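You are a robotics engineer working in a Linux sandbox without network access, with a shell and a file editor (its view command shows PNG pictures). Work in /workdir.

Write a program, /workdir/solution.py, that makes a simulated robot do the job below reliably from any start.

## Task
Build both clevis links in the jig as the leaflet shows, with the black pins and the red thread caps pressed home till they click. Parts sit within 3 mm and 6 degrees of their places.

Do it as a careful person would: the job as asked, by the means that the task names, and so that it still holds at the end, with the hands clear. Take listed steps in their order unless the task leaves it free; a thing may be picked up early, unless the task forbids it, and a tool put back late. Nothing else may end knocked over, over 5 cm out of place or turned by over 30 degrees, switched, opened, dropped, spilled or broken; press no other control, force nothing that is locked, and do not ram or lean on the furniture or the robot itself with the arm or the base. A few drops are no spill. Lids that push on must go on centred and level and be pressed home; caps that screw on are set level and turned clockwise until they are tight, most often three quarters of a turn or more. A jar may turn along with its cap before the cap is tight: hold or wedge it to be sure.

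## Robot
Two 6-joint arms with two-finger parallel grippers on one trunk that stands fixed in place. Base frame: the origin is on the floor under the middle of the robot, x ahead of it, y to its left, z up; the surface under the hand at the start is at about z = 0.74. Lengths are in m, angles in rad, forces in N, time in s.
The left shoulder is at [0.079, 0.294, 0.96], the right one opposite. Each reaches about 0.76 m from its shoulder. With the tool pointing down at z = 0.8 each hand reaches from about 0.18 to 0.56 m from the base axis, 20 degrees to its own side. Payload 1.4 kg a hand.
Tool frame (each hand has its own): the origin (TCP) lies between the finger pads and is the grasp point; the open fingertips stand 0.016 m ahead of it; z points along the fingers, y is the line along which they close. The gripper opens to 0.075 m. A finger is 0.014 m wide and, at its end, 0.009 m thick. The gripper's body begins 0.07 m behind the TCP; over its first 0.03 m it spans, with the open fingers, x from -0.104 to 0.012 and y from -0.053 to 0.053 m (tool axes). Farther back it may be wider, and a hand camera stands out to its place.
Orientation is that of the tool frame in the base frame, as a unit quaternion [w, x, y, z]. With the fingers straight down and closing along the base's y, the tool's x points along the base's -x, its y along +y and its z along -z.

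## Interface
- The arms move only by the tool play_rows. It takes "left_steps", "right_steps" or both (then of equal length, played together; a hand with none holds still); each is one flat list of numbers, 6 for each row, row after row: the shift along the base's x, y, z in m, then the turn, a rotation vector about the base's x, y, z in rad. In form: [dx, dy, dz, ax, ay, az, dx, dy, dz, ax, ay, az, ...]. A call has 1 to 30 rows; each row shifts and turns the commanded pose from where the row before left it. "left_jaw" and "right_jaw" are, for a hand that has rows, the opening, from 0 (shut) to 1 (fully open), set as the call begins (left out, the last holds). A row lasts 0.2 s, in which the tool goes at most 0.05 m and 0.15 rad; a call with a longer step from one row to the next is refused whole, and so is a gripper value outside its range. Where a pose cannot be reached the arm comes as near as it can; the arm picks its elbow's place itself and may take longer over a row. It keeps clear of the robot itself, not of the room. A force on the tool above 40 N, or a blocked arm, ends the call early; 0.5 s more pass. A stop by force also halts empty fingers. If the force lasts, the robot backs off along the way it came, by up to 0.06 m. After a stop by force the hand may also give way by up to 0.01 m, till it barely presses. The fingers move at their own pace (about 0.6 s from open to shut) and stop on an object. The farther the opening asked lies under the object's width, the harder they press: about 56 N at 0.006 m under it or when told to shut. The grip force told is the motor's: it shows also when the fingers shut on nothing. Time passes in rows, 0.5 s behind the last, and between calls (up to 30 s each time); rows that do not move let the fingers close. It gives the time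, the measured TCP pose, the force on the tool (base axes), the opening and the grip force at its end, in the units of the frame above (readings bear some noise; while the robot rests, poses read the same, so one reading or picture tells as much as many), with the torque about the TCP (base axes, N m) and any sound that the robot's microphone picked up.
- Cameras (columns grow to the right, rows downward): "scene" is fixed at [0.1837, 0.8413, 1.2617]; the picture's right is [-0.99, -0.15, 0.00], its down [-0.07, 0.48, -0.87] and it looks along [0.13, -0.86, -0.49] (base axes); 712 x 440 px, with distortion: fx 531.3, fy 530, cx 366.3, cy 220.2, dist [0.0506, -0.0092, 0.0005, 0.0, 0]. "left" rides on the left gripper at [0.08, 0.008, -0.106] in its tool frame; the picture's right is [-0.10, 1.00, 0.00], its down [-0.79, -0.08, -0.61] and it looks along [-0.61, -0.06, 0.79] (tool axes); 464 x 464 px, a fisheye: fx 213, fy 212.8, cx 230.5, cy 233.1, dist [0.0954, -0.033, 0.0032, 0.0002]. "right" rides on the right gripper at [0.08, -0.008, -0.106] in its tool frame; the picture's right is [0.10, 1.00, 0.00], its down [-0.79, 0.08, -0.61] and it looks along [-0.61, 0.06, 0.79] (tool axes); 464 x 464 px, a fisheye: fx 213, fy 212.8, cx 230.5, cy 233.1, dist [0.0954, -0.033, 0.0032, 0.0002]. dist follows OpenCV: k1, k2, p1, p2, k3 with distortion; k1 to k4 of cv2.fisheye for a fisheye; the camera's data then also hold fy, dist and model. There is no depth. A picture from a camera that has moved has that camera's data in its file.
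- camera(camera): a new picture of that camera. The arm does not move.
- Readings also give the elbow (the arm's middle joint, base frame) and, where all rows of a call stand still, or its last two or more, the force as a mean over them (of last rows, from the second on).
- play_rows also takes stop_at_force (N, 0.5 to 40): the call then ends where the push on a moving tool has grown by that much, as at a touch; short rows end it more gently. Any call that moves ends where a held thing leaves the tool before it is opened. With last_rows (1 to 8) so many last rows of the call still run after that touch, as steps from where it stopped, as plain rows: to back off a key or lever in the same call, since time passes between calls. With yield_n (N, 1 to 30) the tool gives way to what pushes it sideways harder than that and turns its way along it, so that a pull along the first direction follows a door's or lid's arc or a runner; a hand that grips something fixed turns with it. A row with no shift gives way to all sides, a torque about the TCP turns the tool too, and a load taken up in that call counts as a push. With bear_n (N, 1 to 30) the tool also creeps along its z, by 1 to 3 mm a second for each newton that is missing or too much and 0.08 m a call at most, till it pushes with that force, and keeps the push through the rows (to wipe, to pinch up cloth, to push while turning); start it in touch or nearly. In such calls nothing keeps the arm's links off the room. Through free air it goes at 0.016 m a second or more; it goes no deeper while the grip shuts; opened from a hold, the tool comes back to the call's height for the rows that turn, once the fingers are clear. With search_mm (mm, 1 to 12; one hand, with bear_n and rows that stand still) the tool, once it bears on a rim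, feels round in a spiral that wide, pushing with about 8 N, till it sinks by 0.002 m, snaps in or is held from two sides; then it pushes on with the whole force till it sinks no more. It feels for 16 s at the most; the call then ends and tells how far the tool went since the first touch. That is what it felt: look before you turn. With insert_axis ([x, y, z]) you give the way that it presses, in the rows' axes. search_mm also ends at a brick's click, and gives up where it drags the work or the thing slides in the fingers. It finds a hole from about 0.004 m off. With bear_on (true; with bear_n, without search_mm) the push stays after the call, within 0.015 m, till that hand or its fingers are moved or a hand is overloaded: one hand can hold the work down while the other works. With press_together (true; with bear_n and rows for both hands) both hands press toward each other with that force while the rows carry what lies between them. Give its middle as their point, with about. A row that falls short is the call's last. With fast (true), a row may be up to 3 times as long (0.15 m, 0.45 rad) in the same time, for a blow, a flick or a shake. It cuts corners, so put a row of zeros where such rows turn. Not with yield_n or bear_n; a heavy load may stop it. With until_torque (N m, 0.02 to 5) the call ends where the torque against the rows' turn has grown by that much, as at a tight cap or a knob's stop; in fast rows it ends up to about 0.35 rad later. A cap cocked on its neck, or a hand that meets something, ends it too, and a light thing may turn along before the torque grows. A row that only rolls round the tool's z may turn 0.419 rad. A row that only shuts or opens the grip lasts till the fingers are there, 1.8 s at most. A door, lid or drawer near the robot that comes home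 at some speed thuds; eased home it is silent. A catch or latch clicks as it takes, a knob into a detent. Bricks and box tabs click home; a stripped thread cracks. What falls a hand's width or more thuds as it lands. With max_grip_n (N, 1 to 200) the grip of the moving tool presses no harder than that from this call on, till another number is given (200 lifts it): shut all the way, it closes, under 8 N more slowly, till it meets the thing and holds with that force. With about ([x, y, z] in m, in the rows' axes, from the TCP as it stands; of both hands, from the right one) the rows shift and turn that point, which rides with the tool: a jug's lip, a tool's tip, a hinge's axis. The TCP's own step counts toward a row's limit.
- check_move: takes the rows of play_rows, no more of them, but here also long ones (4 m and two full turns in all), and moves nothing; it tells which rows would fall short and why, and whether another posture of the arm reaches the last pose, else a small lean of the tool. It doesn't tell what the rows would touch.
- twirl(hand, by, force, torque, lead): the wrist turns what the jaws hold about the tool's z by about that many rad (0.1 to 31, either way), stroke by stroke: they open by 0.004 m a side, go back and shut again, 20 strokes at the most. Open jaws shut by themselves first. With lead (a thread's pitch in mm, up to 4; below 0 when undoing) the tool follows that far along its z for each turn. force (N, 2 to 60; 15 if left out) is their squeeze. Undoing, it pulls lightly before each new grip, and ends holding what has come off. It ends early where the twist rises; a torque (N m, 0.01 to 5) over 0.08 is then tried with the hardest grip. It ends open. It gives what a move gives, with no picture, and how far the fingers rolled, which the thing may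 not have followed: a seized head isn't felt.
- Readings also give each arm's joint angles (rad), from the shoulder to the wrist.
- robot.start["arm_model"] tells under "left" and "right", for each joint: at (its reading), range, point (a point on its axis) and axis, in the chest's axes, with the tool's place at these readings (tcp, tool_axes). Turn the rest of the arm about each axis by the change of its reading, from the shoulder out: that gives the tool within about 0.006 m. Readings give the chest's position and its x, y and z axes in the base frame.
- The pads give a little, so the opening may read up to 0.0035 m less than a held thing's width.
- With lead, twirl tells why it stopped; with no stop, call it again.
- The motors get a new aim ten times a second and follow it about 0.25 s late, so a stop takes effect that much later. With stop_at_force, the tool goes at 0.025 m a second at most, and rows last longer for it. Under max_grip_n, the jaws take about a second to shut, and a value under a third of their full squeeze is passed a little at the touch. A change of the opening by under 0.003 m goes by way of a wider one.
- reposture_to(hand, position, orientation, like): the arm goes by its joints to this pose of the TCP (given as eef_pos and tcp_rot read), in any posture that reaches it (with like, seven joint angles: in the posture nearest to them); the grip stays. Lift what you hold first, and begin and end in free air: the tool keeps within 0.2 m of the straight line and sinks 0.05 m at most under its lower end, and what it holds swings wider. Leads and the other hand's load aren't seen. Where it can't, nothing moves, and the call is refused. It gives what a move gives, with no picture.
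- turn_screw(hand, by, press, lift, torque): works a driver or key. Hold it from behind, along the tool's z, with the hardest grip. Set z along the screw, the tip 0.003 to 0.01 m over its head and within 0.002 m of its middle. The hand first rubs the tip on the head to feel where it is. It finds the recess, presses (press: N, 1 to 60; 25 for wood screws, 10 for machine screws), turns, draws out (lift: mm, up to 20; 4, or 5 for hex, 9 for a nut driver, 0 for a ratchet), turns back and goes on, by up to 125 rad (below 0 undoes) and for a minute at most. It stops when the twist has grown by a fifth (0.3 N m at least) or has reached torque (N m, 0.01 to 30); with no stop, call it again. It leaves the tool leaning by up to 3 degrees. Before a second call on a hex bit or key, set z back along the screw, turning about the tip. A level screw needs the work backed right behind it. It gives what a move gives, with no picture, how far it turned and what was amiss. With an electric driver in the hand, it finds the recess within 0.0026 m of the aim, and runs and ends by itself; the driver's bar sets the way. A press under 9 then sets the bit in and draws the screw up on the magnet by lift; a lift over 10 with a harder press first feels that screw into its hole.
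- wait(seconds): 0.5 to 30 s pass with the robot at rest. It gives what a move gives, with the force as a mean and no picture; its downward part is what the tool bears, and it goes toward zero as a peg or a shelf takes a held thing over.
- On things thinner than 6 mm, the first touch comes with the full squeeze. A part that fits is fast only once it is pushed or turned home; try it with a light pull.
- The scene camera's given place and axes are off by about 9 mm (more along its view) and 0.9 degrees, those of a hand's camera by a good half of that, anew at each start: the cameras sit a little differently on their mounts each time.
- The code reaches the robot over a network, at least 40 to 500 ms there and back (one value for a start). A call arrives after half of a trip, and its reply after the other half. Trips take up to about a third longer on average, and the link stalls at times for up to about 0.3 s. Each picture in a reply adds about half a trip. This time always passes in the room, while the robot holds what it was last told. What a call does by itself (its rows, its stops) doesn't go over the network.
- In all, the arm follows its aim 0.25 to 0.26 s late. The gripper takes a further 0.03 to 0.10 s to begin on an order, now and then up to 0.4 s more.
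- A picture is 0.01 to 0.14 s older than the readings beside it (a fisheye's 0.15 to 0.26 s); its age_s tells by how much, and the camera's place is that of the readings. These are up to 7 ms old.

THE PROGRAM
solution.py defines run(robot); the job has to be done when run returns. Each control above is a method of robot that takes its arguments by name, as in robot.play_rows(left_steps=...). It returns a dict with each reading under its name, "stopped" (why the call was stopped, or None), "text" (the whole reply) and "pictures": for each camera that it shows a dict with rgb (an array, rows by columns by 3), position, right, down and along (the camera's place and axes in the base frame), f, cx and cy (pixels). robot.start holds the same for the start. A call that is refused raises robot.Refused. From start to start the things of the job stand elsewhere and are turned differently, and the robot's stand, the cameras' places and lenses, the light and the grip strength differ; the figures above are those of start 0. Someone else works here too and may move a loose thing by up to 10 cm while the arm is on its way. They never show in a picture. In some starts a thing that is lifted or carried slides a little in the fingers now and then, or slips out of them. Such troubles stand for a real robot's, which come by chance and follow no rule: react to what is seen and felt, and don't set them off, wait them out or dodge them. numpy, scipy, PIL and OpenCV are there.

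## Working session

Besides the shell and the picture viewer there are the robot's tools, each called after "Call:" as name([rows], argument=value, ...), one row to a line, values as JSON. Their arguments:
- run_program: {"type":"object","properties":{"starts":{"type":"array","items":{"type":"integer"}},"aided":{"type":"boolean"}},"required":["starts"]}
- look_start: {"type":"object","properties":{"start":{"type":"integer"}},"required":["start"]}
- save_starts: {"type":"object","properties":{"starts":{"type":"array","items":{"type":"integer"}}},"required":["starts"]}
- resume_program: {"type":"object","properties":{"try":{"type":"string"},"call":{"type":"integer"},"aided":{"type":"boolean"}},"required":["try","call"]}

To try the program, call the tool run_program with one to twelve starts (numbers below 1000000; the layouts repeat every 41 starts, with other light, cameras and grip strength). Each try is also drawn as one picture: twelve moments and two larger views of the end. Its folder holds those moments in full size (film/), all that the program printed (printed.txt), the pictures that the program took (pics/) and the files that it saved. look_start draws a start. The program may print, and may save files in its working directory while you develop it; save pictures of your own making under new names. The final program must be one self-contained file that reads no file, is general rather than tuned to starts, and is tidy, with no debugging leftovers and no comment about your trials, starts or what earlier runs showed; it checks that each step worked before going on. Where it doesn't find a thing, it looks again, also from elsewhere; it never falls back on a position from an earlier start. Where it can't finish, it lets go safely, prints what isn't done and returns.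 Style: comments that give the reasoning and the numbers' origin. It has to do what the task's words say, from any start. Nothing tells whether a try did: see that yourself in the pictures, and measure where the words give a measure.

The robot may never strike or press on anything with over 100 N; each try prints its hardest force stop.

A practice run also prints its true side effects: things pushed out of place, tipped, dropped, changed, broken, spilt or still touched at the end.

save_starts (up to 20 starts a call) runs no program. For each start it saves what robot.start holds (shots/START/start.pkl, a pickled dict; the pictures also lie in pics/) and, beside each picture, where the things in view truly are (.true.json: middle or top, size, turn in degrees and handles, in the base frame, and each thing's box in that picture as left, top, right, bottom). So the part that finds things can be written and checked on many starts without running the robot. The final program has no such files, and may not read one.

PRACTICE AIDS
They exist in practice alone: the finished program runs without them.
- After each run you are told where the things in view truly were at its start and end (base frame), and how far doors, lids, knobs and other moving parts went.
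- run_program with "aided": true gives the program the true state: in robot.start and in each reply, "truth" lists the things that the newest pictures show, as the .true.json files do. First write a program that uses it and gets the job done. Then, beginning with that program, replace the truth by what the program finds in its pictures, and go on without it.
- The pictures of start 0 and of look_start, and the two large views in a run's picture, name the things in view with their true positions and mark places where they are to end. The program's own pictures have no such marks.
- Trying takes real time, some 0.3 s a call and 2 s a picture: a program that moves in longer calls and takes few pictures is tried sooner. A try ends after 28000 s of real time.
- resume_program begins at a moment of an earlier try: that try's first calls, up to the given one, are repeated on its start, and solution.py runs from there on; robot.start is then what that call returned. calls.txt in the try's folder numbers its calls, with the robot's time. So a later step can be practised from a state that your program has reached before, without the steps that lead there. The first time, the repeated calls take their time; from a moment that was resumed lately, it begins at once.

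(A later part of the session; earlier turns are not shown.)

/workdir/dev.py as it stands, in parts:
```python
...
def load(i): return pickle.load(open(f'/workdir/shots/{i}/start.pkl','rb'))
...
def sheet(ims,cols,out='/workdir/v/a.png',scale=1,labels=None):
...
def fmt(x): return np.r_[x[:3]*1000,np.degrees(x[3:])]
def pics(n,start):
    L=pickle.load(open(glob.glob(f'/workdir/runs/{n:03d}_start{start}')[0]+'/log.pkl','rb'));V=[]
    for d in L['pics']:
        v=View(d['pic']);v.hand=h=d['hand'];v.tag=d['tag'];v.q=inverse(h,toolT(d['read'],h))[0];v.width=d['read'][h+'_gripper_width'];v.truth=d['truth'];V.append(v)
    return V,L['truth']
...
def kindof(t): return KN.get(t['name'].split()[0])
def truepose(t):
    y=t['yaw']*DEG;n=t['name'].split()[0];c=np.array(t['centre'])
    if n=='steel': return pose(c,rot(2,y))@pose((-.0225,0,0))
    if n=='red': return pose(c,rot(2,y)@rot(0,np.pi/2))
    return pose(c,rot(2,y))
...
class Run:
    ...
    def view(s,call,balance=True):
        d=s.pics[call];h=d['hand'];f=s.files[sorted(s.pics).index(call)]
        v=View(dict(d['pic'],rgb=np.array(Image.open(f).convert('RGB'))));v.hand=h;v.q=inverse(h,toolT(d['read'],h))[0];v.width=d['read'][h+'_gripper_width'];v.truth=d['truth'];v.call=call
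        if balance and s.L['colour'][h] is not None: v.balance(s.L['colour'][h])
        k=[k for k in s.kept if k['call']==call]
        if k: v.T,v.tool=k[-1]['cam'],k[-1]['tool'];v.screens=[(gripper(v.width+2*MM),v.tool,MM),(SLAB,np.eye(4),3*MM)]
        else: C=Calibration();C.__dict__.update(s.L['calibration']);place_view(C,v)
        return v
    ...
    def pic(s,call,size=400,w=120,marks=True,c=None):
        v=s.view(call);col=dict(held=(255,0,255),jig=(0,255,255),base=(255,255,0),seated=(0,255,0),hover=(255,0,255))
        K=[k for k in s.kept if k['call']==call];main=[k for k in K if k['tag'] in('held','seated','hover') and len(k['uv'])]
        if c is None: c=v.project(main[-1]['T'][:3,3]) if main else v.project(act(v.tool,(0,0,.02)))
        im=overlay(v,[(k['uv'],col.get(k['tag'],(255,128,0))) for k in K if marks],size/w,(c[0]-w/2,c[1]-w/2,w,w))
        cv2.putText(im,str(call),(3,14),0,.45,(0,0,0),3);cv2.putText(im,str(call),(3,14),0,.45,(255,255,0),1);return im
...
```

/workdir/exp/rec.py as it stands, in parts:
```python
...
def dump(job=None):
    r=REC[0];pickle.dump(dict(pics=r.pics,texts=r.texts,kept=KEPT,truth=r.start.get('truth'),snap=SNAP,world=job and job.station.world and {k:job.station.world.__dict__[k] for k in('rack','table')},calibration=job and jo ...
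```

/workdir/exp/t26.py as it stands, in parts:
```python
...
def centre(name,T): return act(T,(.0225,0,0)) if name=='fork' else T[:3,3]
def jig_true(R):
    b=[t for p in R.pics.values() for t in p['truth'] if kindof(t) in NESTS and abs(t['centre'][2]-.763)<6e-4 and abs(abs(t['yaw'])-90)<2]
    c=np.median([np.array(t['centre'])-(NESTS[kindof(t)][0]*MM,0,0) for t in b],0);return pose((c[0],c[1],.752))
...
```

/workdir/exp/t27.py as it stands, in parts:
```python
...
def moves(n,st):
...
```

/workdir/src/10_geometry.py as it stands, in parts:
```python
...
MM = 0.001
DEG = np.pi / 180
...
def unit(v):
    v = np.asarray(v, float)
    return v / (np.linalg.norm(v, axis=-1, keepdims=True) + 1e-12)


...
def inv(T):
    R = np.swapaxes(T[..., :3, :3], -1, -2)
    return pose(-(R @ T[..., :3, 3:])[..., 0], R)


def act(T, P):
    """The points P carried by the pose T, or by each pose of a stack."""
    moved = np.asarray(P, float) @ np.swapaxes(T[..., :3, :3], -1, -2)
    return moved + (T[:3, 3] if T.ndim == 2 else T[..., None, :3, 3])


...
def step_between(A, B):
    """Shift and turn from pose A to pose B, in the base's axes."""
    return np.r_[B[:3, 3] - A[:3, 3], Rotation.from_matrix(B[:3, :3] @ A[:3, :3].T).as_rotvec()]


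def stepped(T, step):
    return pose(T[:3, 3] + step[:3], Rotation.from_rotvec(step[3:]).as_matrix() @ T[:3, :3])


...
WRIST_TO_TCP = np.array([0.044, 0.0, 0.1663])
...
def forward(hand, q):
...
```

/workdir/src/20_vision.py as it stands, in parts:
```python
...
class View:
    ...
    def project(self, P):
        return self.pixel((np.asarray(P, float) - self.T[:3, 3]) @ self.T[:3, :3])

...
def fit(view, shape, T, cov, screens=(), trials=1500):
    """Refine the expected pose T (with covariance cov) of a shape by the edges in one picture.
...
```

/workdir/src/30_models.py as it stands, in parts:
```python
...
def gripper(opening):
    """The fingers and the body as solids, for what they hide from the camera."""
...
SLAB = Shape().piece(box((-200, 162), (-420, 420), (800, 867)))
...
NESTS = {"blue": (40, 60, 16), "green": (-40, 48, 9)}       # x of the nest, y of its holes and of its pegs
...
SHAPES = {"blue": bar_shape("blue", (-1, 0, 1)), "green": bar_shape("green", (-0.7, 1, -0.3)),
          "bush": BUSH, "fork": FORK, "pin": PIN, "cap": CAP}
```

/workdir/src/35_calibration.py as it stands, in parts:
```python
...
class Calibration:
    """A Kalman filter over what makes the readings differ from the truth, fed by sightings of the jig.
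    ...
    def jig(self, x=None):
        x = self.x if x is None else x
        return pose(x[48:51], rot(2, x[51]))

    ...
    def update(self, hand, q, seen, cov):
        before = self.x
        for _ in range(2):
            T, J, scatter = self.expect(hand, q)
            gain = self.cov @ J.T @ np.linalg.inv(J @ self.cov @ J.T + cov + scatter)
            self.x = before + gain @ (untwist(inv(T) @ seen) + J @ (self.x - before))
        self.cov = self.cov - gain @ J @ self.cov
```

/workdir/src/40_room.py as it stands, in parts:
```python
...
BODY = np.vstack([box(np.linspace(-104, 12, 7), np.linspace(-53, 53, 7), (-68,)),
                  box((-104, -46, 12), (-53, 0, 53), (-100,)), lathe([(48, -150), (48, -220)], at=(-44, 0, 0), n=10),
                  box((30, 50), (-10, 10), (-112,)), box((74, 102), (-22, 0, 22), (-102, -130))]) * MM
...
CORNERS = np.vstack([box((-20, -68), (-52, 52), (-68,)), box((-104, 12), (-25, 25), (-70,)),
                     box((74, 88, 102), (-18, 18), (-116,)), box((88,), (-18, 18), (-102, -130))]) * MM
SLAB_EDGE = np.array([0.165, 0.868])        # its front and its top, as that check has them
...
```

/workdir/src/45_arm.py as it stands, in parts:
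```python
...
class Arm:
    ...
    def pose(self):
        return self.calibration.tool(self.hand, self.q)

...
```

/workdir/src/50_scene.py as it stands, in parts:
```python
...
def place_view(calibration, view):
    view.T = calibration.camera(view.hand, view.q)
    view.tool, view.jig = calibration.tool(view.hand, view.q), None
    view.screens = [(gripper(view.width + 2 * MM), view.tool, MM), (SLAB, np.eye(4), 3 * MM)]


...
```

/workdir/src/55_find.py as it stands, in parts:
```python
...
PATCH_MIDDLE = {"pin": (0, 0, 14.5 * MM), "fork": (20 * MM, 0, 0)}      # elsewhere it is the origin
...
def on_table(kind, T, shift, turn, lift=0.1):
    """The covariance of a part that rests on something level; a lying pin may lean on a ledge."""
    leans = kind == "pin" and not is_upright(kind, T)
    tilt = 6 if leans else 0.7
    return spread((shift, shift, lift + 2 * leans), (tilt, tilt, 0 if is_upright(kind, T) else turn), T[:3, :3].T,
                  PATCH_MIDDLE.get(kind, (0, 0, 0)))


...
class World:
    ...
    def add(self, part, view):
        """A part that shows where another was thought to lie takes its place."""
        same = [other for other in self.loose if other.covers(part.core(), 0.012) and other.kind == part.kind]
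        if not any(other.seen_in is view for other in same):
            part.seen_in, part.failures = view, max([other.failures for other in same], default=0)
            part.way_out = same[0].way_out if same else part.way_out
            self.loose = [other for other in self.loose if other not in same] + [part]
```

```bash
cd /workdir; cat > exp/t34.py <<'E'
# per insertion: estimate - truth of held part in jig frame, split along the camera ray and across
exec(open('/workdir/exp/t26.py').read().split("if __name__")[0])
np.set_printoptions(precision=1)
for st in sys.argv[2:]:
    R=Run(int(sys.argv[1]),int(st));J=jig_true(R);moves=[s['call'] for s in R.L['snap']];out={}
    blocked=[int(l.split()[0]) for l in open(R.dir+'/log.txt') if ' BLOCKED ' in l]
    for call,p in R.pics.items():
        K={k['tag']:k for k in R.kept if k['call']==call}
        if 'jig' not in K or 'held' not in K: continue
        k=K['held'];M=J@inv(K['jig']['T']);c=act(M,centre(k['name'],k['T']));tr=[t['centre'] for t in p['truth'] if kindof(t)==k['name']]
        if not tr: continue
        d=min((c-t for t in tr),key=np.linalg.norm)/MM
        if np.linalg.norm(d)>12: continue
        ray=unit(c-act(M,k['cam'][:3,3]));side=unit(np.cross(ray,M[:3,:3]@k['tool'][:3,0]));up=np.cross(side,ray)
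        m=max(x for x in moves if x<call);out.setdefault((m,k['name'],p['hand']),[]).append(np.r_[d@ray,d@up,d@side,d])
    for (m,n,h),d in out.items():
        nxt=min([x for x in moves if x>m]+[9999]);d=np.array(d)[:3].mean(0)
        if n in('bush','pin','cap'): print(st,m,n,h[0],'ray/up/side',d[:3],'xyz',d[3:],'B'*sum(m<b<nxt for b in blocked))
E
python3 exp/t34.py 17 3 4 7 8 12 16 20 27 | sort -k3,3 -s | cut -c1-90
```

```text
3 90 bush r ray/up/side [-0.8 -0.  -0.1] xyz [ 0.4 -0.1  0.6] B
3 121 bush r ray/up/side [-0.9  0.1  0.2] xyz [-0.6  0.1  0.7] B
3 151 bush r ray/up/side [-1.9  0.4  0.5] xyz [-1.2  0.8  1.4] 
3 196 bush l ray/up/side [-0.9  0.5 -0.5] xyz [0.2 0.9 0.5] BB
4 75 bush l ray/up/side [2.2 0.7 0.2] xyz [ 0.5 -0.1 -2.2] 
4 99 bush l ray/up/side [2.8 0.4 0.1] xyz [ 0.7 -0.1 -2.7] 
4 119 bush l ray/up/side [-1.   0.7 -0.1] xyz [0.8 0.7 0.7] 
7 93 bush r ray/up/side [-2.3  0.9  0.2] xyz [-1.2  1.6  1.5] 
7 114 bush r ray/up/side [-2.   0.2  0. ] xyz [ 0.7 -1.1  1.6] 
7 148 bush r ray/up/side [-3.1  0.5  0.3] xyz [-0.8  1.9  2.3] 
7 187 bush l ray/up/side [-2.8  0.2  0.1] xyz [0.3 2.  1.9] B
8 79 bush r ray/up/side [-1.8  0.6  0. ] xyz [-1.2  1.   1.2] 
8 113 bush l ray/up/side [0.1 0.5 0.1] xyz [ 0.4  0.2 -0.3] 
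8 135 bush r ray/up/side [-3.3  1.1 -0.4] xyz [-2.6  0.9  2.1] BBBBBBBBBB
8 259 bush r ray/up/side [-3.1  0.5  0.3] xyz [-1.2  1.8  2.3] B
12 104 bush r ray/up/side [-1.1  0.1  0.3] xyz [-0.1  0.7  0.9] 
12 123 bush r ray/up/side [-2.1  0.1 -0.2] xyz [-0.6 -1.1  1.7] 
12 158 bush r ray/up/side [-1.   0.3 -0.3] xyz [-0.6 -0.1  0.9] B
12 188 bush r ray/up/side [-0.5  0.2 -0.2] xyz [ 0.2 -0.3  0.3] 
16 80 bush r ray/up/side [-1.6  0.4  0.2] xyz [-0.5  1.1  1.2] 
16 105 bush r ray/up/side [-2.   0.2  0.1] xyz [-0.4  1.2  1.6] 
16 126 bush r ray/up/side [-3.3 -0.4 -0.7] xyz [-0.5 -1.6  3. ] 
16 174 bush l ray/up/side [-1.   0.2 -0.2] xyz [0.5 0.6 0.8] B
20 75 bush r ray/up/side [-1.8  0.8 -0.4] xyz [-1.5  0.9  1. ] BBBBBBBBBB
20 163 bush r ray/up/side [-1.   0.2 -0.2] xyz [-0.7  0.3  0.7] 
20 211 bush r ray/up/side [-1.7  0.9  0. ] xyz [-1.3  1.   0.9] 
20 237 bush r ray/up/side [-2.4  0.3 -0.3] xyz [-1.6  1.1  1.5] 
20 304 bush l ray/up/side [-0.2  0.2  0.3] xyz [-0.4  0.2  0.1] BBB
27 74 bush l ray/up/side [2.5 0.2 0.2] xyz [ 0.7 -0.9 -2.2] 
27 97 bush l ray/up/side [ 4.5  0.6 -0.2] xyz [-1.3 -0.4 -4.4] 
27 130 bush l ray/up/side [ 1.3  0.1 -0.1] xyz [ 0.1 -0.4 -1.2] 
7 442 cap r ray/up/side [-3.5 -0.4  0.3] xyz [-0.1 -2.4  2.6] BBBBB
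7 585 cap r ray/up/side [-3.9 -0.4 -0.1] xyz [ 0.7 -2.7  2.7] BBBBBBBBBB
7 665 cap r ray/up/side [-4.  -0.3  0.3] xyz [ 0.3 -2.9  2.8] BBBBBB
7 738 cap r ray/up/side [-2.7 -0.1 -0.1] xyz [ 0.3 -2.4  1.3] 
12 505 cap r ray/up/side [-3.6  0.2 -0.2] xyz [ 0.4 -2.8  2.2] B
12 536 cap r ray/up/side [-3.3 -0.9 -0.3] xyz [ 0.4 -1.8  2.8] BBBBB
12 577 cap l ray/up/side [-1.9  0.6 -0.1] xyz [ 0.  -0.6  1.9] BBBB
3 480 pin r ray/up/side [-1.4 -0.1  0.3] xyz [-0.1  0.7  1.3] 
3 505 pin r ray/up/side [-1.7  0.4 -0.5] xyz [ 0.9 -0.7  1.4] 
7 346 pin r ray/up/side [-1.6  0.2 -0.1] xyz [-0.4  0.9  1.3] 
7 367 pin r ray/up/side [-1.9 -0.2  0.1] xyz [ 0.2 -0.8  1.8] 
7 407 pin r ray/up/side [-4.  -0.6  0.4] xyz [ 0.8 -3.   2.6] B
8 552 pin l ray/up/side [-0.  -0.9 -0.3] xyz [-0.7 -0.4  0.5] 
8 573 pin l ray/up/side [-0.7 -0.1 -0. ] xyz [0.1 0.4 0.6] 
8 596 pin r ray/up/side [-1.9 -0.1 -0.2] xyz [-0.9  0.4  1.6] BBBBBBBBBB
12 338 pin r ray/up/side [-1.8 -0.2  0.2] xyz [-0.2  0.8  1.7] 
12 426 pin r ray/up/side [-1.3  0.2  0.3] xyz [ 0.2 -1.3 -0.1] 
12 467 pin l ray/up/side [-3.6  0.  -0.5] xyz [ 0.4 -0.1  3.6] 
16 332 pin l ray/up/side [-2.5 -0.5 -0.1] xyz [0.8 0.4 2.4] 
16 430 pin l ray/up/side [ 0.8  0.9 -0.4] xyz [ 0.1 -1.1 -0.6] 
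```

```bash
cd /workdir; export OMP_NUM_THREADS=1; python3 - <<'E'
exec(open('/workdir/dev.py').read())
for i in (0,3,7,8,12,20): 
    s=load(i);print(i,s['chest position'] if 'chest position' in s else [k for k in s], np.round(s['chest axes'],4).ravel())
E
cat > exp/t35.py <<'E'
# size cue: depth-free fits in the 'hover' and first 'held' pictures against the true depth
exec(open('/workdir/exp/t26.py').read().split("if __name__")[0])
np.set_printoptions(precision=1)
rows=[]
for st in sys.argv[2:]:
    R=Run(int(sys.argv[1]),int(st));J=jig_true(R);moves=[s['call'] for s in R.L['snap']]+[9999]
    for m,nxt in zip(moves,moves[1:]):
        K=[k for k in R.kept if m<k['call']<=nxt];hov=[k for k in K if k['tag']=='hover'];held=[k for k in K if k['tag']=='held'];jg={k['call']:k for k in K if k['tag']=='jig'}
        if len(hov)<2 or len(held)<3: continue
        e=[]
        for k in held[1:4]:
            if k['call'] not in jg: continue
            M=J@inv(jg[k['call']]['T']);c=act(M,centre(k['name'],k['T']));tr=[t['centre'] for t in R.pics[k['call']]['truth'] if kindof(t)==k['name']]
            if not tr: continue
            d=min((c-t for t in tr),key=np.linalg.norm)/MM
            if np.linalg.norm(d)<12: e.append(d@unit(c-act(M,k['cam'][:3,3])))
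        if not e: continue
        n=held[0]['name'];T=hov[1]['T'];g=act(inv(held[0]['tool'])@held[0]['T'],(0,0,0))
        rows.append(dict(st=int(st),m=m,name=n,hand=R.pics[hov[1]['call']]['hand'],e=np.mean(e),first=hov[0],hover=hov[1],held=held[:3]))
pickle.dump(rows,open('/workdir/exp/depth17.pkl','wb'))
for r in rows: print(r['st'],r['hand'][0],r['name'],'%.1f'%r['e'],(r['hover']['T'][:2,3]*1000).round(),'tilt %.0f'%(np.arccos(-r['hover']['tool'][2,2])/DEG),'dz %.1f'%((r['hover']['T'][2,3]-r['first']['T'][2,3])/MM))
E
python3 exp/t35.py 17 3 4 7 8 12 16 20 27 | sort -k1,1n -k2,2 -s | paste - - | column -t -s$'\t'
```

```text
0 [-0.0002, -0.0, 0.9599] [1. 0. 0. 0. 1. 0. 0. 0. 1.]
3 [0.0, 0.0001, 0.9601] [ 1. -0.  0.  0.  1.  0.  0.  0.  1.]
7 [0.0001, 0.0001, 0.9599] [ 1. -0.  0.  0.  1.  0.  0.  0.  1.]
8 [-0.0001, 0.0001, 0.9602] [1. 0. 0. 0. 1. 0. 0. 0. 1.]
12 [0.0002, -0.0, 0.9602] [ 1. -0.  0.  0.  1.  0.  0.  0.  1.]
20 [-0.0, 0.0001, 0.96] [ 1. -0.  0.  0.  1.  0.  0.  0.  1.]bash: column: command not found
```

```bash
cd /workdir; export OMP_NUM_THREADS=1; python3 exp/t35.py 17 3 4 7 8 12 16 20 27 | sort -k1,1n -k2,2 -s | paste - - 
```

```text
3 l blue -0.5 [535.  51.] tilt 21 dz 0.1	3 l green 0.5 [634.  62.] tilt 45 dz 0.8
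3 l bush -0.9 [374. 244.] tilt 0 dz -0.4	3 l fork 1.0 [469. 278.] tilt 1 dz -0.4
3 l fork 0.0 [409. 289.] tilt 1 dz -0.3	3 l fork -2.2 [441. 203.] tilt 11 dz -0.8
3 l fork 0.6 [311. 228.] tilt 30 dz -1.3	3 l fork 1.7 [434. 131.] tilt 16 dz -0.9
3 r bush -0.8 [ 345. -206.] tilt 0 dz 0.1	3 r bush -0.9 [ 435. -202.] tilt 0 dz 0.0
3 r bush -1.9 [ 432. -153.] tilt 0 dz 0.3	3 r pin -1.4 [ 423. -303.] tilt 0 dz -0.3
3 r pin -1.7 [552. -68.] tilt 9 dz -0.0	4 l blue -0.7 [549.  14.] tilt 14 dz -0.2
4 l green 0.0 [558. 172.] tilt 10 dz -2.2	4 l bush 2.2 [ 289. -127.] tilt 1 dz 0.2
4 l bush 2.8 [ 322. -173.] tilt 10 dz 0.1	4 l bush -1.0 [502.  -6.] tilt 10 dz -0.4
7 l green -0.9 [572. 213.] tilt 0 dz -0.8	7 l bush -2.8 [486.  39.] tilt 10 dz -0.2
7 l fork -2.4 [321. 250.] tilt 1 dz -1.1	7 l fork -2.0 [269. 175.] tilt 1 dz -0.7
7 l fork -1.8 [495.  89.] tilt 9 dz -2.8	7 l fork -1.6 [419. 283.] tilt 20 dz -2.6
7 r blue 0.2 [511. -59.] tilt 11 dz -0.2	7 r bush -2.3 [ 380. -246.] tilt 0 dz -0.5
7 r bush -2.0 [ 488. -401.] tilt 0 dz -0.6	7 r bush -3.1 [ 535. -366.] tilt 1 dz -1.0
7 r pin -1.6 [ 308. -192.] tilt 1 dz -0.6	7 r pin -1.9 [ 324. -376.] tilt 1 dz -0.3
7 r pin -4.0 [573. -11.] tilt 30 dz -1.6	7 r cap -3.5 [ 492. -190.] tilt 12 dz -0.8
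7 r cap -3.9 [ 489. -270.] tilt 12 dz -0.9	7 r cap -4.0 [ 490. -229.] tilt 12 dz -0.9
7 r cap -2.7 [ 377. -222.] tilt 30 dz -0.3	8 l blue -0.2 [ 243. -100.] tilt 1 dz 1.7
8 l green -0.0 [483. 349.] tilt 1 dz -0.9	8 l bush 0.1 [559.  54.] tilt 10 dz -0.3
8 l fork 0.7 [376. 379.] tilt 0 dz -0.3	8 l fork -2.7 [433. 193.] tilt 0 dz 0.3
8 l fork 1.1 [373. 285.] tilt 2 dz -0.6	8 l pin -0.0 [481.  97.] tilt 1 dz -0.5
8 l pin -0.7 [493.  37.] tilt 9 dz -0.2	8 r bush -1.8 [ 369. -138.] tilt 0 dz -0.3
8 r bush -3.3 [ 474. -276.] tilt 0 dz -0.4	8 r bush -3.1 [ 476. -274.] tilt 0 dz -0.4
8 r pin -1.9 [ 356. -320.] tilt 0 dz -0.5	12 l green 0.1 [450. -15.] tilt 11 dz -0.8
12 l fork -0.8 [270. 156.] tilt 1 dz 0.2	12 l fork -1.2 [346. 142.] tilt 1 dz -0.2
12 l fork -2.3 [483. 205.] tilt 10 dz -2.2	12 l fork -1.1 [420. 167.] tilt 20 dz -2.5
12 l pin -3.6 [427. -10.] tilt 44 dz -1.6	12 l cap -1.9 [ 415. -227.] tilt 31 dz -0.4
12 r blue -0.1 [ 412. -116.] tilt 1 dz 0.2	12 r bush -1.1 [ 356. -353.] tilt 0 dz -0.2
12 r bush -2.1 [ 513. -428.] tilt 0 dz -0.2	12 r bush -1.0 [ 210. -291.] tilt 20 dz -0.2
12 r bush -0.5 [ 193. -127.] tilt 10 dz 0.0	12 r pin -1.8 [ 239. -410.] tilt 0 dz -0.5
12 r pin -1.3 [ 269. -303.] tilt 24 dz 0.2	12 r cap -3.6 [ 409. -311.] tilt 12 dz -0.7
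12 r cap -3.3 [ 410. -270.] tilt 12 dz -0.6	16 l blue 0.2 [532. -20.] tilt 21 dz -0.7
16 l green 0.1 [558. 319.] tilt 11 dz -1.8	16 l bush -1.0 [468.  45.] tilt 0 dz -0.6
16 l fork -1.0 [313. 252.] tilt 1 dz -0.9	16 l fork -1.5 [473. 108.] tilt 1 dz -0.8
16 l fork -0.7 [456. 216.] tilt 21 dz -1.9	16 l fork -1.7 [376. 171.] tilt 9 dz -1.5
16 l pin -2.5 [451.   4.] tilt 0 dz -0.5	16 l pin 0.8 [456. -53.] tilt 32 dz -0.4
16 r bush -1.6 [ 375. -229.] tilt 0 dz -0.3	16 r bush -2.0 [ 432. -311.] tilt 0 dz -0.2
16 r bush -3.3 [ 381. -298.] tilt 0 dz -0.3	20 l blue -0.5 [452. 404.] tilt 1 dz -0.2
20 l bush -0.2 [526.  54.] tilt 10 dz -0.2	20 l fork -1.4 [357. 266.] tilt 2 dz -0.5
20 l fork 0.2 [437. 248.] tilt 2 dz 0.1	20 l fork -0.6 [495. 234.] tilt 20 dz -1.9
20 l fork 3.7 [576. 170.] tilt 19 dz -2.3	20 r green -0.5 [628.   8.] tilt 50 dz 0.1
20 r bush -1.8 [ 429. -254.] tilt 0 dz -0.1	20 r bush -1.0 [ 363. -276.] tilt 0 dz 0.1
20 r bush -1.7 [ 545. -307.] tilt 0 dz -0.4	20 r bush -2.4 [ 429. -252.] tilt 10 dz -0.6
27 l blue -0.3 [376. 177.] tilt 1 dz 0.1	27 l green -0.6 [424.  35.] tilt 1 dz 1.0
27 l bush 2.5 [525.  57.] tilt 1 dz -0.5	27 l bush 4.5 [ 281. -185.] tilt 10 dz 0.3
```

```bash
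cd /workdir; export OMP_NUM_THREADS=1; cat > exp/t36.py <<'E'
# true camera poses by resection on the true parts; saved for studying the arm's error model
exec(open('/workdir/exp/t26.py').read().split("if __name__")[0])
from scipy.optimize import least_squares
np.set_printoptions(precision=1)
def tpose(t):
    k=kindof(t);T=truepose(t);z=t['centre'][2];tilt=t.get('tilt',0)
    if k=='bush' and tilt<3 and z<.747: T[2,3]=.7455;return T
    if k=='pin' and tilt<3 and z<.763: T[2,3]=.7615;return T
    if k in NESTS and z<.746: T[2,3]=.7445;return T
    if k=='fork' and z<.753: T[2,3]=.7519;return T
    if k=='cap' and tilt>85 and abs(z-.754)<.0015: T[2,3]=.754;return T@pose((0,0,0))
out=[]
n=int(sys.argv[1])
for st in sys.argv[2:]:
    R=Run(n,int(st));J=jig_true(R);C=Calibration();C.__dict__.update(R.L['calibration']);M=J@inv(C.jig())
    tags={}
    for k in R.kept: tags.setdefault(k['call'],set()).add(k['tag'])
    calls=[c for c in sorted(R.pics) if tags.get(c,{'hover'})=={'hover'}][:60]
    for c in calls:
        v=R.view(c);place_view(C,v);cam0=M@v.T;v.T=cam0.copy();v.tool=M@v.tool;v.screens=[(gripper(v.width+2*MM),v.tool,MM),(SLAB,np.eye(4),3*MM)]
        things=[(kindof(t),tpose(t)) for t in v.truth if kindof(t)];things=[(k,T) for k,T in things if T is not None and k!='cap' and np.linalg.norm(T[:3,3]-cam0[:3,3])<.4]
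        x=np.zeros(6);obs=[]
        for sig in (4,1.5):
            obs=[]
            for k,T in things:
                f=fit(v,SHAPES[k],T,on_table(k,T,sig,1),trials=500 if sig>2 else 100)
                if f.match>.7 and f.length>50:
                    for p in ([(-.04,0,0),(.04,0,0)] if k in NESTS else [PATCH_MIDDLE.get(k,(0,0,0))]): obs.append((act(T,p),v.project(act(f.T,p))))
            if len(obs)<4: break
            P=np.array([o[0] for o in obs]);U=np.array([o[1] for o in obs]);d=np.linalg.norm(P-cam0[:3,3],axis=1);s=np.hypot(.15,213*.4e-3/d)[:,None]
            def res(x): v.T=stepped(cam0,x*1e-3);return np.r_[((v.project(P)-U)/s).ravel(),x/30]
            r=least_squares(res,x,loss='soft_l1');x=r.x;res(x)
        if len(obs)<4: continue
        cov=np.linalg.inv(r.jac.T@r.jac)
        out.append(dict(st=int(st),call=c,hand=v.hand,q=v.q,cam=v.T.copy(),cam0=cam0,cov=cov,n=len(obs),rms=np.sqrt(np.mean(r.fun[:-6]**2)),survey=c not in tags and c<33,C=R.L['calibration'],M=M))
pickle.dump(out,open(f'/workdir/exp/cams{n}_{sys.argv[2]}.pkl','wb'))
E
(python3 exp/t36.py 17 3 4 7 8 & python3 exp/t36.py 17 12 16 20 27; wait); python3 - <<'E'
exec(open('/workdir/dev.py').read())
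np.set_printoptions(precision=1)
D=pickle.load(open('exp/cams17_3.pkl','rb'))+pickle.load(open('exp/cams17_12.pkl','rb'));print(len(D))
for d in D:
    if d['st'] in(4,7) and np.sqrt(d['cov'][2,2])<1.2: print(d['st'],d['hand'][0],d['call'],(d['cam'][:3,3]*1000).round(),np.degrees(d['q']).round().astype(int),'err',fmt(step_between(d['cam0'],d['cam'])),'sz %.1f n%d rms %.1f'%(np.sqrt(d['cov'][2,2]),d['n'],d['rms']))
E
```

```text
141
4 r 13 [269. -12. 982.] [35 33 87 62 86 65] err [-5.1  2.2 -1.5 -0.9 -1.  -0.1] sz 1.1 n5 rms 1.3
4 l 24 [384. 184. 977.] [ 40  27  95  57  90 -60] err [-1.4  1.3 -0.9  0.  -0.3 -0.2] sz 0.7 n7 rms 0.8
4 l 28 [277.  19. 990.] [35 33 87 61 85 65] err [-0.1  4.   2.2 -0.3  0.2  0. ] sz 0.9 n4 rms 1.0
4 l 32 [546. -24. 963.] [ 21  71  29  74  76 109] err [ 0.8  2.   1.2 -0.6  0.9 -0.3] sz 1.1 n4 rms 0.6
4 l 34 [546. -22. 914.] [ 22  71  39  63  77 110] err [ 2.1  5.9  2.1 -1.4  0.9 -0.1] sz 0.9 n5 rms 0.5
4 l 55 [458. 183. 936.] [15 64 36 68 93 12] err [-0.6 -0.6  1.9  0.1  0.3 -0.4] sz 0.6 n9 rms 0.6
4 l 57 [458. 184. 887.] [15 65 46 58 93 12] err [ 0.6  0.9  3.3 -0.1  0.4 -0.3] sz 0.5 n7 rms 0.3
4 r 210 [422.  62. 821.] [ 42  70  41  37 117  37] err [-3.  -1.5 -2.2 -0.2 -0.2  0.2] sz 0.8 n5 rms 0.7
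4 l 215 [381. 246. 950.] [13 51 67 71 91 -4] err [-2.9 -0.6  0.5 -0.  -0.7 -0.1] sz 0.8 n4 rms 0.2
7 r 7 [ 352. -319. 1010.] [ 19  13 108  59  90 -66] err [ 2.  -0.7  1.  -0.   0.2 -0.1] sz 0.9 n5 rms 0.3
7 r 13 [273.  -7. 984.] [35 33 88 61 85 65] err [ 1.1 -1.2  0.9  0.2  0.2 -0.1] sz 0.5 n5 rms 0.7
7 l 22 [ 349.  321. 1012.] [ 19  13 108  59  90 -66] err [ 3.5  0.3  0.4  0.1  0.3 -0.1] sz 1.1 n5 rms 0.3
7 l 24 [367. 175. 983.] [ 40  27  95  57  90 -60] err [ 1.   0.5 -0.2  0.1  0.1 -0.1] sz 0.5 n9 rms 1.2
7 l 28 [267.   8. 989.] [35 33 88 61 86 65] err [ 0.6  1.7  1.1 -0.1  0.3 -0. ] sz 0.7 n6 rms 0.9
7 l 58 [529. 144. 963.] [ 5 63 39 83 90 88] err [-2.3  2.8  6.6 -0.7 -1.3 -0.1] sz 1.0 n7 rms 0.7
7 l 60 [533. 144. 903.] [ 4 68 43 74 90 87] err [-3.8  1.8  4.3 -0.8 -0.3 -0.2] sz 1.0 n6 rms 0.9
7 l 91 [536.  60. 966.] [12 67 41 71 71 99] err [-5.4  0.9  2.3 -0.4 -0.3 -0.4] sz 1.0 n4 rms 0.2
7 r 96 [ 380. -316.  955.] [ 18  22 110  51  89 -73] err [ 2.9  1.   1.2 -0.5  0.5 -0.1] sz 0.6 n4 rms 0.2
7 r 116 [ 413. -435.  952.] [ -8  51  62  69  89 -40] err [-2.6 -2.4 -1.1  0.9 -1.  -0.3] sz 0.9 n4 rms 0.7
```

```bash
cd /workdir; export OMP_NUM_THREADS=1; cat > exp/t37.py <<'E'
# unexplained moves of parts between consecutive pictures
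exec(open('/workdir/dev.py').read())
np.set_printoptions(precision=0)
for st in sys.argv[2:]:
    R=Run(int(sys.argv[1]),int(st));last={}
    log=[l for l in open(R.dir+'/log.txt') if ' MOVE ' in l]
    for c in sorted(R.pics):
        tr=R.pics[c]['truth']
        for t in tr:
            key=t.get('id',t['name']);p=np.array(t['centre'])*1000
        names={t['name'] for t in tr}
        for n in names:
            now=[(np.array(t['centre'])*1000,t.get('tilt',0)) for t in tr if t['name']==n]
            for p,tl in now:
                if n in last and min(np.linalg.norm(p-q) for q in last[n])>8 and p[2]<772:
                    mv=[l for l in log if int(l.split()[0])<c];mv=' '.join(mv[-1].split()[3:6]) if mv else ''
                    if kindof(t:={'name':n}) and not (kindof(t) in mv.split(',')[0]  and 225<p[0]<450 and abs(p[1])<200 and p[2]>759) and c>31: print(st,c,n,p,tl,'during',mv)
                last.setdefault(n,[]).append(p)
            last[n]=last[n][-400:]
E
python3 exp/t37.py 17 20 27 8 | head -50; grep -h " hover " runs/017_start*/log.txt | grep -o "m[01]\.[0-9]*" | sort | uniq -c | awk '{printf "%s:%s ",$2,$1}'
```

```text
20 41 blue link bar [451. 407. 764.] 0 during ('blue', 'blue', 0)
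20 65 black lock pin [632. -40. 766.] 79 during ('green', 'green', 0)
20 65 green link bar [626.   8. 755.] 1 during ('green', 'green', 0)
20 85 bronze bush [ 437. -249.  767.] 0 during ('bush', 'green', -1)
20 93 black lock pin [368. -10. 770.] 94 during ('bush', 'green', -1)
20 95 black lock pin [370. -20. 768.] 80 during ('bush', 'green', -1)
20 95 green link bar [355.  30. 767.] 10 during ('bush', 'green', -1)
20 171 bronze bush [ 372. -272.  768.] 0 during ('bush', 'green', 1)
20 175 black lock pin [393. -14. 760.] 82 during ('bush', 'green', 1)
20 175 green link bar [314.  37. 754.] 16 during ('bush', 'green', 1)
20 187 bronze bush [355.  99. 757.] 0 during ('bush', 'green', 1)
20 221 bronze bush [ 552. -300.  765.] 1 during ('bush', 'blue', -1)
20 257 bronze bush [354.  -3. 757.] 0 during ('bush', 'green', -1)
20 297 bronze bush [ 664. -222.  768.] 2 during ('bush', 'blue', 1)
20 299 bronze bush [527.  60. 760.] 2 during ('bush', 'blue', 1)
20 307 bronze bush [530.  58. 745.] 0 during ('bush', 'blue', 1)
20 396 black lock pin [ 318. -197.  761.] 0 during MOVE bush [('bush',
20 505 steel clevis fork [437. 274. 771.] 90 during ('fork', 'green', 1)
20 545 steel clevis fork [497. 261. 770.] 90 during ('fork', 'blue', -1)
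20 580 steel clevis fork [574. 197. 764.] 90 during ('fork', 'green', 1)
20 598 steel clevis fork [308. 168. 755.] 83 during ('fork', 'green', 1)
27 74 green link bar [205. 100. 763.] 0 during ('green', 'green', 0)
27 83 bronze bush [514.  51. 765.] 1 during ('bush', 'green', 1)
27 97 bronze bush [205. 148. 764.] 0 during ('bush', 'green', 1)
27 139 bronze bush [188. -86. 768.] 0 during ('bush', 'green', -1)
27 149 bronze bush [205.  52. 764.] 0 during ('bush', 'green', -1)
27 154 bronze bush [ 149. -333.  745.] 0 during ('bush', 'blue', -1)
8 64 green link bar [474. 360. 763.] 1 during ('green', 'green', 0)
8 90 black lock pin [483. 112. 761.] 0 during ('bush', 'green', -1)
8 106 bronze bush [ 489. -264.  745.] 0 during ('bush', 'blue', -1)
8 122 bronze bush [561.  73. 766.] 0 during ('bush', 'blue', 1)
8 144 bronze bush [ 487. -264.  766.] 1 during ('bush', 'green', 1)
8 144 black lock pin [ 552. -236.  748.] 82 during ('bush', 'green', 1)
8 252 bronze bush [516.  47. 745.] 0 during ('bush', 'blue', -1)
8 394 bronze bush [515.  46. 768.] 0 during ('bush', 'green', 1)
8 503 steel clevis fork [440. 226. 771.] 90 during ('fork', 'blue', 1)
8 505 steel clevis fork [331. 225. 769.] 88 during ('fork', 'blue', 1)
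8 686 black lock pin [ 359. -300.  748.] 82 during ('pin', 'green', -1)
m0.00:6 m0.13:1 m0.21:1 m0.64:1 m0.65:1 m0.66:1 m0.70:2 m0.71:1 m0.73:3 m0.74:2 m0.75:1 m0.77:3 m0.79:4 m0.80:5 m0.81:6 m0.82:3 m0.83:4 m0.84:2 m0.85:9 m0.86:3 m0.87:3 m0.88:5 m0.89:3 m0.90:1 m0.91:5 m0.92:5 m0.93:2 m0.94:5 m0.95:2 m0.96:4 m0.97:7 m0.98:6 m0.99:4 m1.00:13 
```

```bash
cd /workdir; export OMP_NUM_THREADS=1; cat > /tmp/a.py <<'E'
exec(open('/workdir/dev.py').read())
R=Run(17,20);print(sorted(R.pics)[14:28])
cs=[c for c in sorted(R.pics) if 55<c<72][:4]
ims=[R.pic(c,400,220,marks=False) for c in cs]
for t in R.L['truth']: 
    if kindof(t) in('pin','green'): print(t['name'],t['centre'],t.get('yaw'),t.get('tilt'))
R=Run(17,8);cs=[c for c in sorted(R.pics) if 136<c<145]
ims+=[R.pic(c,400,260,marks=False) for c in cs]
for c in cs: print(c,[(t['centre'],t.get('tilt')) for t in R.pics[c]['truth'] if kindof(t)=='pin'])
sheet(ims,4)
E
python3 /tmp/a.py; ./lg 17 8 228 290 " (settle|carry|jig|held|SLID.|base|line_up|advance) " | head -30
```

```text
[33, 35, 41, 43, 45, 47, 53, 56, 58, 65, 67, 69, 75, 77]
green link bar [0.634, 0.012, 0.745] 91.0 0
black lock pin [0.552, 0.123, 0.761] 20.0 0
black lock pin [0.4, -0.176, 0.761] 83.0 0
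black lock pin [0.648, -0.035, 0.754] -91.0 87
138 [([0.544, -0.252, 0.761], 0), ([0.498, 0.051, 0.761], 0), ([0.37, -0.31, 0.761], 0)]
140 [([0.544, -0.252, 0.761], 0), ([0.498, 0.051, 0.761], 0), ([0.37, -0.31, 0.761], 0)]
144 [([0.552, -0.236, 0.748], 82), ([0.498, 0.051, 0.761], 0), ([0.37, -0.31, 0.761], 0)]
 228  444 TROUBLE the bush does not go in
 238  461 search bush [ 0.47 -0.28 0.75] right ['bush', 'fork', 'fork', 'fork', 'fork', 'pin', 'pin', 'pin', 'pin', 'cap', 'cap', 'cap', 'bush', 'cap'
 238  461 MOVE ('bush', 'blue', -1) right cost 4.4 w20 [ 0.48 -0.02 0.75] 59/0/43 direct
 240  468 first [-4.36 -2.33 -0.01 0.21 -0.13 -1.04] True
 242  471 hover [ 0.94 -1.08 -1.63 0.07 -0.04 0.2 ] m0.21 s0.22 l102
 247  483 width 0.00 20.00 [ 1.12 0. -0.06 -0. -0.03 0. ]
 247  483 TROUBLE the fingers did not get the bush
 252  491 search bush [ 0.47 -0.02 0.75] right ['fork', 'fork', 'fork', 'fork', 'pin', 'pin', 'pin', 'pin', 'cap', 'cap', 'cap', 'bush', 'cap', 'bush'
 252  491 MOVE ('bush', 'green', 1) left cost 1.9 w20 [0.51 0.03 0.75] -10/0/10 direct
 255  500 first [0. 0. 0. 0. 0. 0.] False
 255  500 REPLAN
 257  504 search bush [0.51 0.03 0.75] left ['fork', 'fork', 'fork', 'fork', 'pin', 'pin', 'pin', 'pin', 'cap', 'cap', 'cap', 'bush', 'cap']
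 259  509 search bush [0.51 0.03 0.75] left ['fork', 'fork', 'fork', 'fork', 'pin', 'pin', 'pin', 'pin', 'cap', 'cap', 'cap', 'bush', 'bush', 'cap']
 259  509 MOVE ('bush', 'blue', -1) right cost 0.5 w20 [ 0.48 -0.28 0.75] 10/0/0 direct
 262  518 first [-0.58 1.43 -0. 0.01 0.03 0. ] True
 264  525 hover [-0.6 0.09 -0.43 0.12 0.09 -0. ] m0.84 s0.70 l130
 267  532 width 18.70 20.00 [ 1.05 -0. 0.33 0. -0.06 -0. ]
 280  555 BLOCKED [-0.24 -0.3 9.09] [ 0.37 0.36 -0.85] -0.50
```

View /workdir/v/a.png

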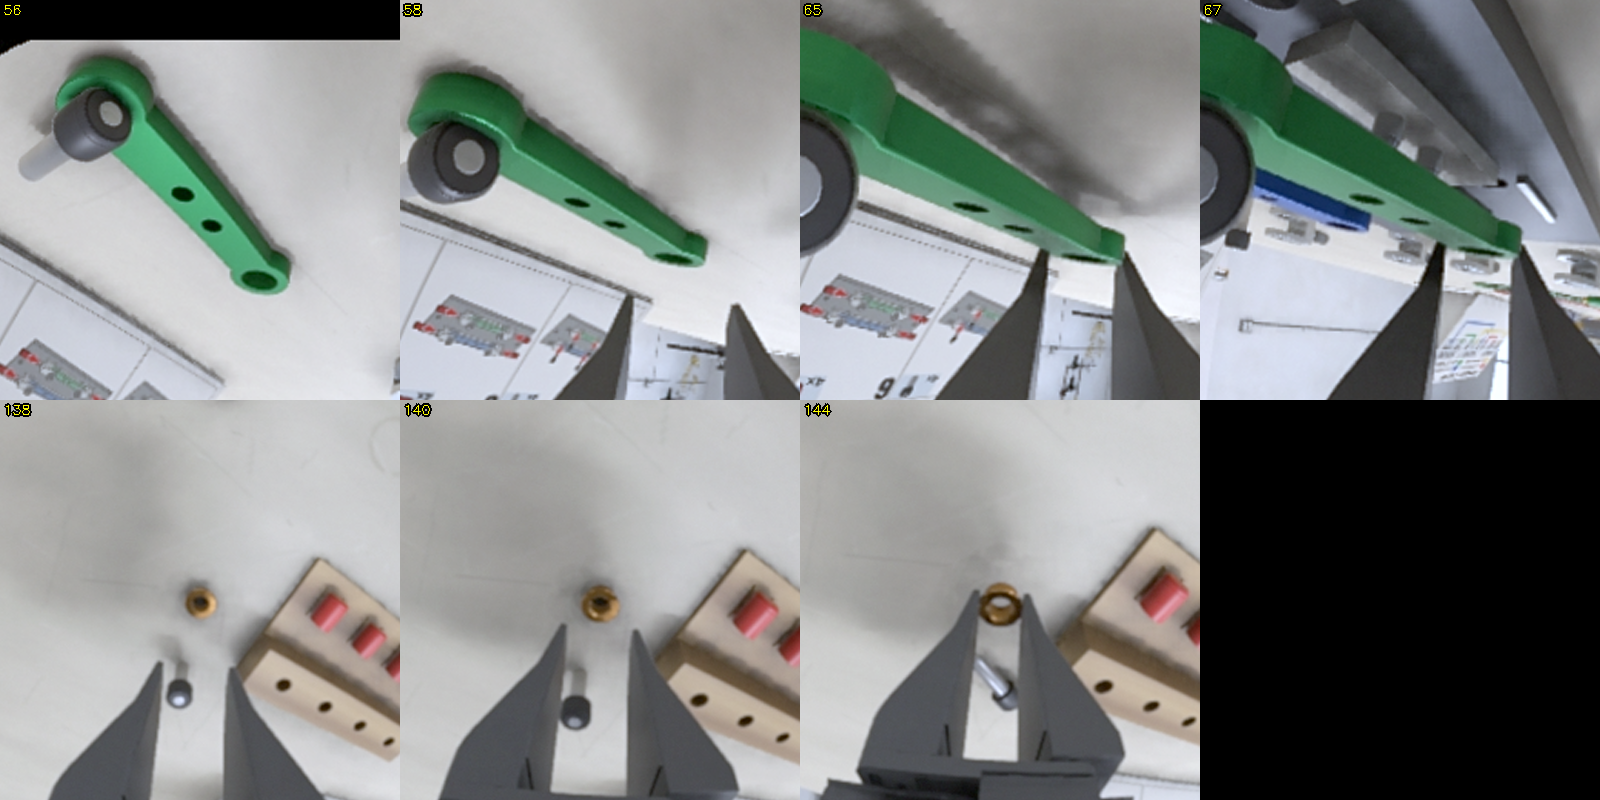

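```bash
cd /workdir; export OMP_NUM_THREADS=1; cat > /tmp/a.py <<'E'
exec(open('/workdir/dev.py').read())
np.set_printoptions(precision=3)
for st,cs in ((3,(36,37)),(4,(163,164)),(12,(153,)),(16,(402,421))):
    R=Run(17,st)
    for c,tag,k,text in R.L['texts']:
        if c in cs:
            h='left' if 'left_steps' in k else 'right'
            print(st,c,h,len(k[h+'_steps'])//6,[l[:260] for l in text.split('\n') if not l.startswith(('time','left_','right_','chest','stops so')) or l.startswith((h+'_eef',h+'_force',h+'_joint'))])
    print([l[:150] for l in open(R.dir+'/log.txt') if ' MOVE ' in l and int(l.split()[0])<cs[0]][-1])
E
python3 /tmp/a.py; ./lg 17 3 30 45; ./lg 17 4 155 166;  grep -h -A3 "MOVE ('bush" /dev/null; for s in 3 4 7 12 16 27; do awk '/MOVE/{k=($4~/bush/)} k&&/advance/&&/ 1.4 ?\]/{printf "%s ",$NF=="[]"?$(NF-1):$NF}' runs/017_start$s/log.txt; echo; done
```

```text
3 36 left 11 ['left_eef_pos: [0.5195, 0.0786, 0.7587]', 'left_force: [1.7, -0.7, 2.0]', 'left_joint angles: [0.469, 1.159, 0.0, 0.901, 0.909, 1.503, -0.517]', "left joints allow a turn about the tool's z of: [1.571, -2.618]"]
3 37 left 11 ['left_eef_pos: [0.5215, 0.0774, 0.7594]', 'left_force: [2.4, -0.9, 0.8]', 'left_joint angles: [0.473, 1.166, 0.0, 0.888, 0.911, 1.513, -0.515]', "left joints allow a turn about the tool's z of: [1.571, -2.618]", 'stopped in row 8 (left hand): the force on the tool passed its limit at 40 N (the readings are from after the stop); the commanded pose is now the measured one']
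  30   44 MOVE ('blue', 'blue', 0) left cost 0.4 w18 [0.54 0.05 0.74] -58/0/11 direct

4 163 right 11 ['right_eef_pos: [0.7364, -0.305, 0.7592]', 'right_force: [8.9, -1.4, -2.3]', 'right_joint angles: [-0.065, 1.414, 0.0, 0.613, 0.272, 1.276, -0.223]', "right joints allow a turn about the tool's z of: [2.269, -1.745]"]
4 164 right 11 ['right_eef_pos: [0.7348, -0.3041, 0.7556]', 'right_force: [2.3, -0.9, 0.5]', 'right_joint angles: [-0.065, 1.405, 0.0, 0.642, 0.25, 1.276, -0.225]', "right joints allow a turn about the tool's z of: [2.269, -1.745]", 'stopped in row 6 (right hand): the force on the tool passed its limit at 40 N (the readings are from after the stop); the commanded pose is now the measured one']
 156  306 MOVE ('bush', 'blue', -1) right cost 35.1 w20 [ 0.74 -0.3 0.75] 20/0/50 via [ 0.42 -0.14 0.75]

12 153 right 11 ['right_eef_pos: [0.1887, -0.1222, 0.764]', 'right_force: [0.2, -0.2, 0.5]', 'right_joint angles: [0.864, 0.518, 0.0, 2.197, 0.616, 1.513, 0.175]', "right hand out of reach, approached as far as the arm can: row 2 (row 2: the arm would meet the robot's body; short by 0.005 m and 0.017 rad)", "right joints allow a turn about the tool's z of: [1.396, 0.0]"]
 147  254 MOVE ('bush', 'green', 1) right cost 0.3 w20 [ 0.19 -0.13 0.75] 40/0/-10 direct

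16 402 right 29 ['right_eef_pos: [0.3083, 0.0493, 0.8444]', 'right_force: [-0.6, 1.1, -1.4]', 'right_joint angles: [1.306, 1.002, 0.0, 1.267, 1.197, 2.375, -1.194]', "right hand out of reach, approached as far as the arm can: row 26 (row 26: the arm would meet the robot's body; short by 0.005 m and 0.052 rad)", "right joints allow a turn about the tool's z of: [2.443, 0.0]"]
16 421 right 28 ['right_eef_pos: [0.3104, 0.0501, 0.8448]', 'right_force: [0.3, 0.9, -1.4]', 'right_joint angles: [1.304, 1.002, 0.0, 1.272, 1.182, 2.389, -1.187]', "right hand out of reach, approached as far as the arm can: row 25 (row 25: the arm would meet the robot's body; short by 0.006 m and 0.07 rad)", "right joints allow a turn about the tool's z of: [2.443, 0.0]"]
 391  797 MOVE ('pin', 'green', 1) right cost 1.3 w17 [ 0.46 -0.06 0.75] -10/0/30 direct

  30   44 found ['blue', 'green', 'bush', 'bush', 'bush', 'bush', 'fork', 'fork', 'fork', 'fork', 'pin', 'pin', 'pin', 'pin', 'cap', 'cap', 'cap', 'ca
  30   44 MOVE ('blue', 'blue', 0) left cost 0.4 w18 [0.54 0.05 0.74] -58/0/11 direct
  32   77 first [-1.55 -1.22 -0.01 -0.39 -0.2 0.31] True
  37   88 TEXT ['stopped in row 8 (left hand): the force on the tool passed its limit at 40 N (the readings are from after the stop); the commanded po
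  37   88 TROUBLE the left arm was stopped: stopped in row 8 (left hand): the force on the tool passed its limit at 40 N (the readings are from after 
  42   95 search blue [0.54 0.05 0.74] left ['green', 'bush', 'bush', 'bush', 'bush', 'fork', 'fork', 'fork', 'fork', 'pin', 'pin', 'pin', 'pin', 'cap
  42   95 MOVE ('blue', 'blue', 0) left cost 0.6 w18 [0.53 0.05 0.74] -58/-1/20 direct
  44  101 first [-0.04 0.52 -0.02 -0.2 -0.23 0.38] True
 156  306 search bush [ 0.72 -0.31 0.75] right ['fork', 'fork', 'fork', 'fork', 'pin', 'pin', 'pin', 'pin', 'cap', 'cap', 'cap', 'cap', 'bush']
 156  306 MOVE ('bush', 'blue', -1) right cost 35.1 w20 [ 0.74 -0.3 0.75] 20/0/50 via [ 0.42 -0.14 0.75]
 158  313 first [-1.6 -3.53 -0.01 0.18 -0.1 0. ] True
 164  327 TEXT ['stopped in row 6 (right hand): the force on the tool passed its limit at 40 N (the readings are from after the stop); the commanded p
 164  327 TROUBLE the right arm was stopped: stopped in row 6 (right hand): the force on the tool passed its limit at 40 N (the readings are from afte
9.35] 5.58] 9.04] 4.19] 4.24] 9.01] 10.08] 4.79] 
4.77] 4.55] 4.34] 
5.57] 6.06] ] 9.91] 3.24] 
5.02] 4.51] 9.68] 4.95] 4.51] 
4.69] 5.55] ] 9.67] 5.67] 
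4.84] 5.04] 5.38] 
```

```bash
cd /workdir; export OMP_NUM_THREADS=1; ls runs/017_start3/; grep -i -h "hardest" runs/017_start*/printed.txt | head; cat > /tmp/a.py <<'E'
exec(open('/workdir/dev.py').read())
np.set_printoptions(precision=0)
for q in ([1.306, 1.002,1.267, 1.197, 2.375, -1.194],[0.864, 0.518, 2.197, 0.616, 1.513, 0.175]):
    q=np.array(q);T=forward('right',q);print(T[:3,3]*1e3,'axes',(T[:3,:3]*100).T)
    P=act(T,CORNERS);g=(P[:,::2]-SLAB_EDGE).max(1);i=np.argsort(g)[:3];print('corners',CORNERS[i]*1e3,P[i]*1e3,g[i]*1e3)
    P=act(T,BODY);g=(P[:,::2]-SLAB_EDGE).max(1);i=np.argsort(g)[:3];print('body',BODY[i]*1e3,g[i]*1e3)
    print('wrist',act(T,-WRIST_TO_TCP)*1e3)
E
python3 /tmp/a.py; grep -n "check_move" exp/*.py | head; grep -c . runs/017_start3/calls.txt; ./lg 17 16 391 404
```

```text
calls.txt
film
film.png
log.pkl
log.txt
pics
printed.txt
solution.py
[308.  50. 844.] axes [[ 59. -30.  75.]
 [-50. -87.   5.]
 [ 64. -40. -66.]]
corners [[-104.   25.  -70.]
 [ -68.   52.  -68.]
 [-104.  -25.  -70.]] [[190.  87. 813.]
 [199.  52. 840.]
 [215. 130. 811.]] [25. 34. 50.]
body [[-104.   53. -100.]
 [ -91.  -15. -150.]
 [ -91.   15. -150.]] [-8.  6.  7.]
wrist [176. 130. 921.]
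[ 189. -122.  764.] axes [[-76. -62.  20.]
 [-63.  78.   2.]
 [-17. -11. -98.]]
corners [[  12.   25.  -70.]
 [  88.  -18. -102.]
 [  88.   18. -102.]] [[ 176. -103.  836.]
 [ 151. -180.  881.]
 [ 128. -152.  882.]] [11. 13. 14.]
body [[  12.   53.  -68.]
 [  12.   53. -100.]
 [  12.   35.  -68.]] [-7. -2.  4.]
wrist [250. -77. 919.]
exp/e4.py:47:            r=robot.check_move(left_steps=step_between(aim[h],T).tolist());print(x,y,yaw,tilt,round(float(inverse(h,T)[1]),2),r['text'][:230].replace('\n','|'))
exp/e7.py:15:            t=robot.check_move(left_steps=step_between(a.aim,T).tolist())['text']
exp/rec.py:27:    def check_move(s,**k): s.calls+=1;return s.r.check_move(**k)
551
 391  797 HOME ('pin', 'blue', 1)
 391  797 MOVE ('pin', 'green', 1) right cost 1.3 w17 [ 0.46 -0.06 0.75] -10/0/30 direct
 393  802 first [-1.43 -0.6 0.19 -1.46 -1.35 1.01] True
 402  823 TEXT ["right hand out of reach, approached as far as the arm can: row 26 (row 26: the arm would meet the robot's body; short by 0.005 m and 
 402  823 TROUBLE the right arm was stopped: time: 823.4 left_eef_pos: [0.2792, 0.3319, 1.0778] left_tcp_rot: [0.187, -0.052, 0.981, 0.011] left_force
```

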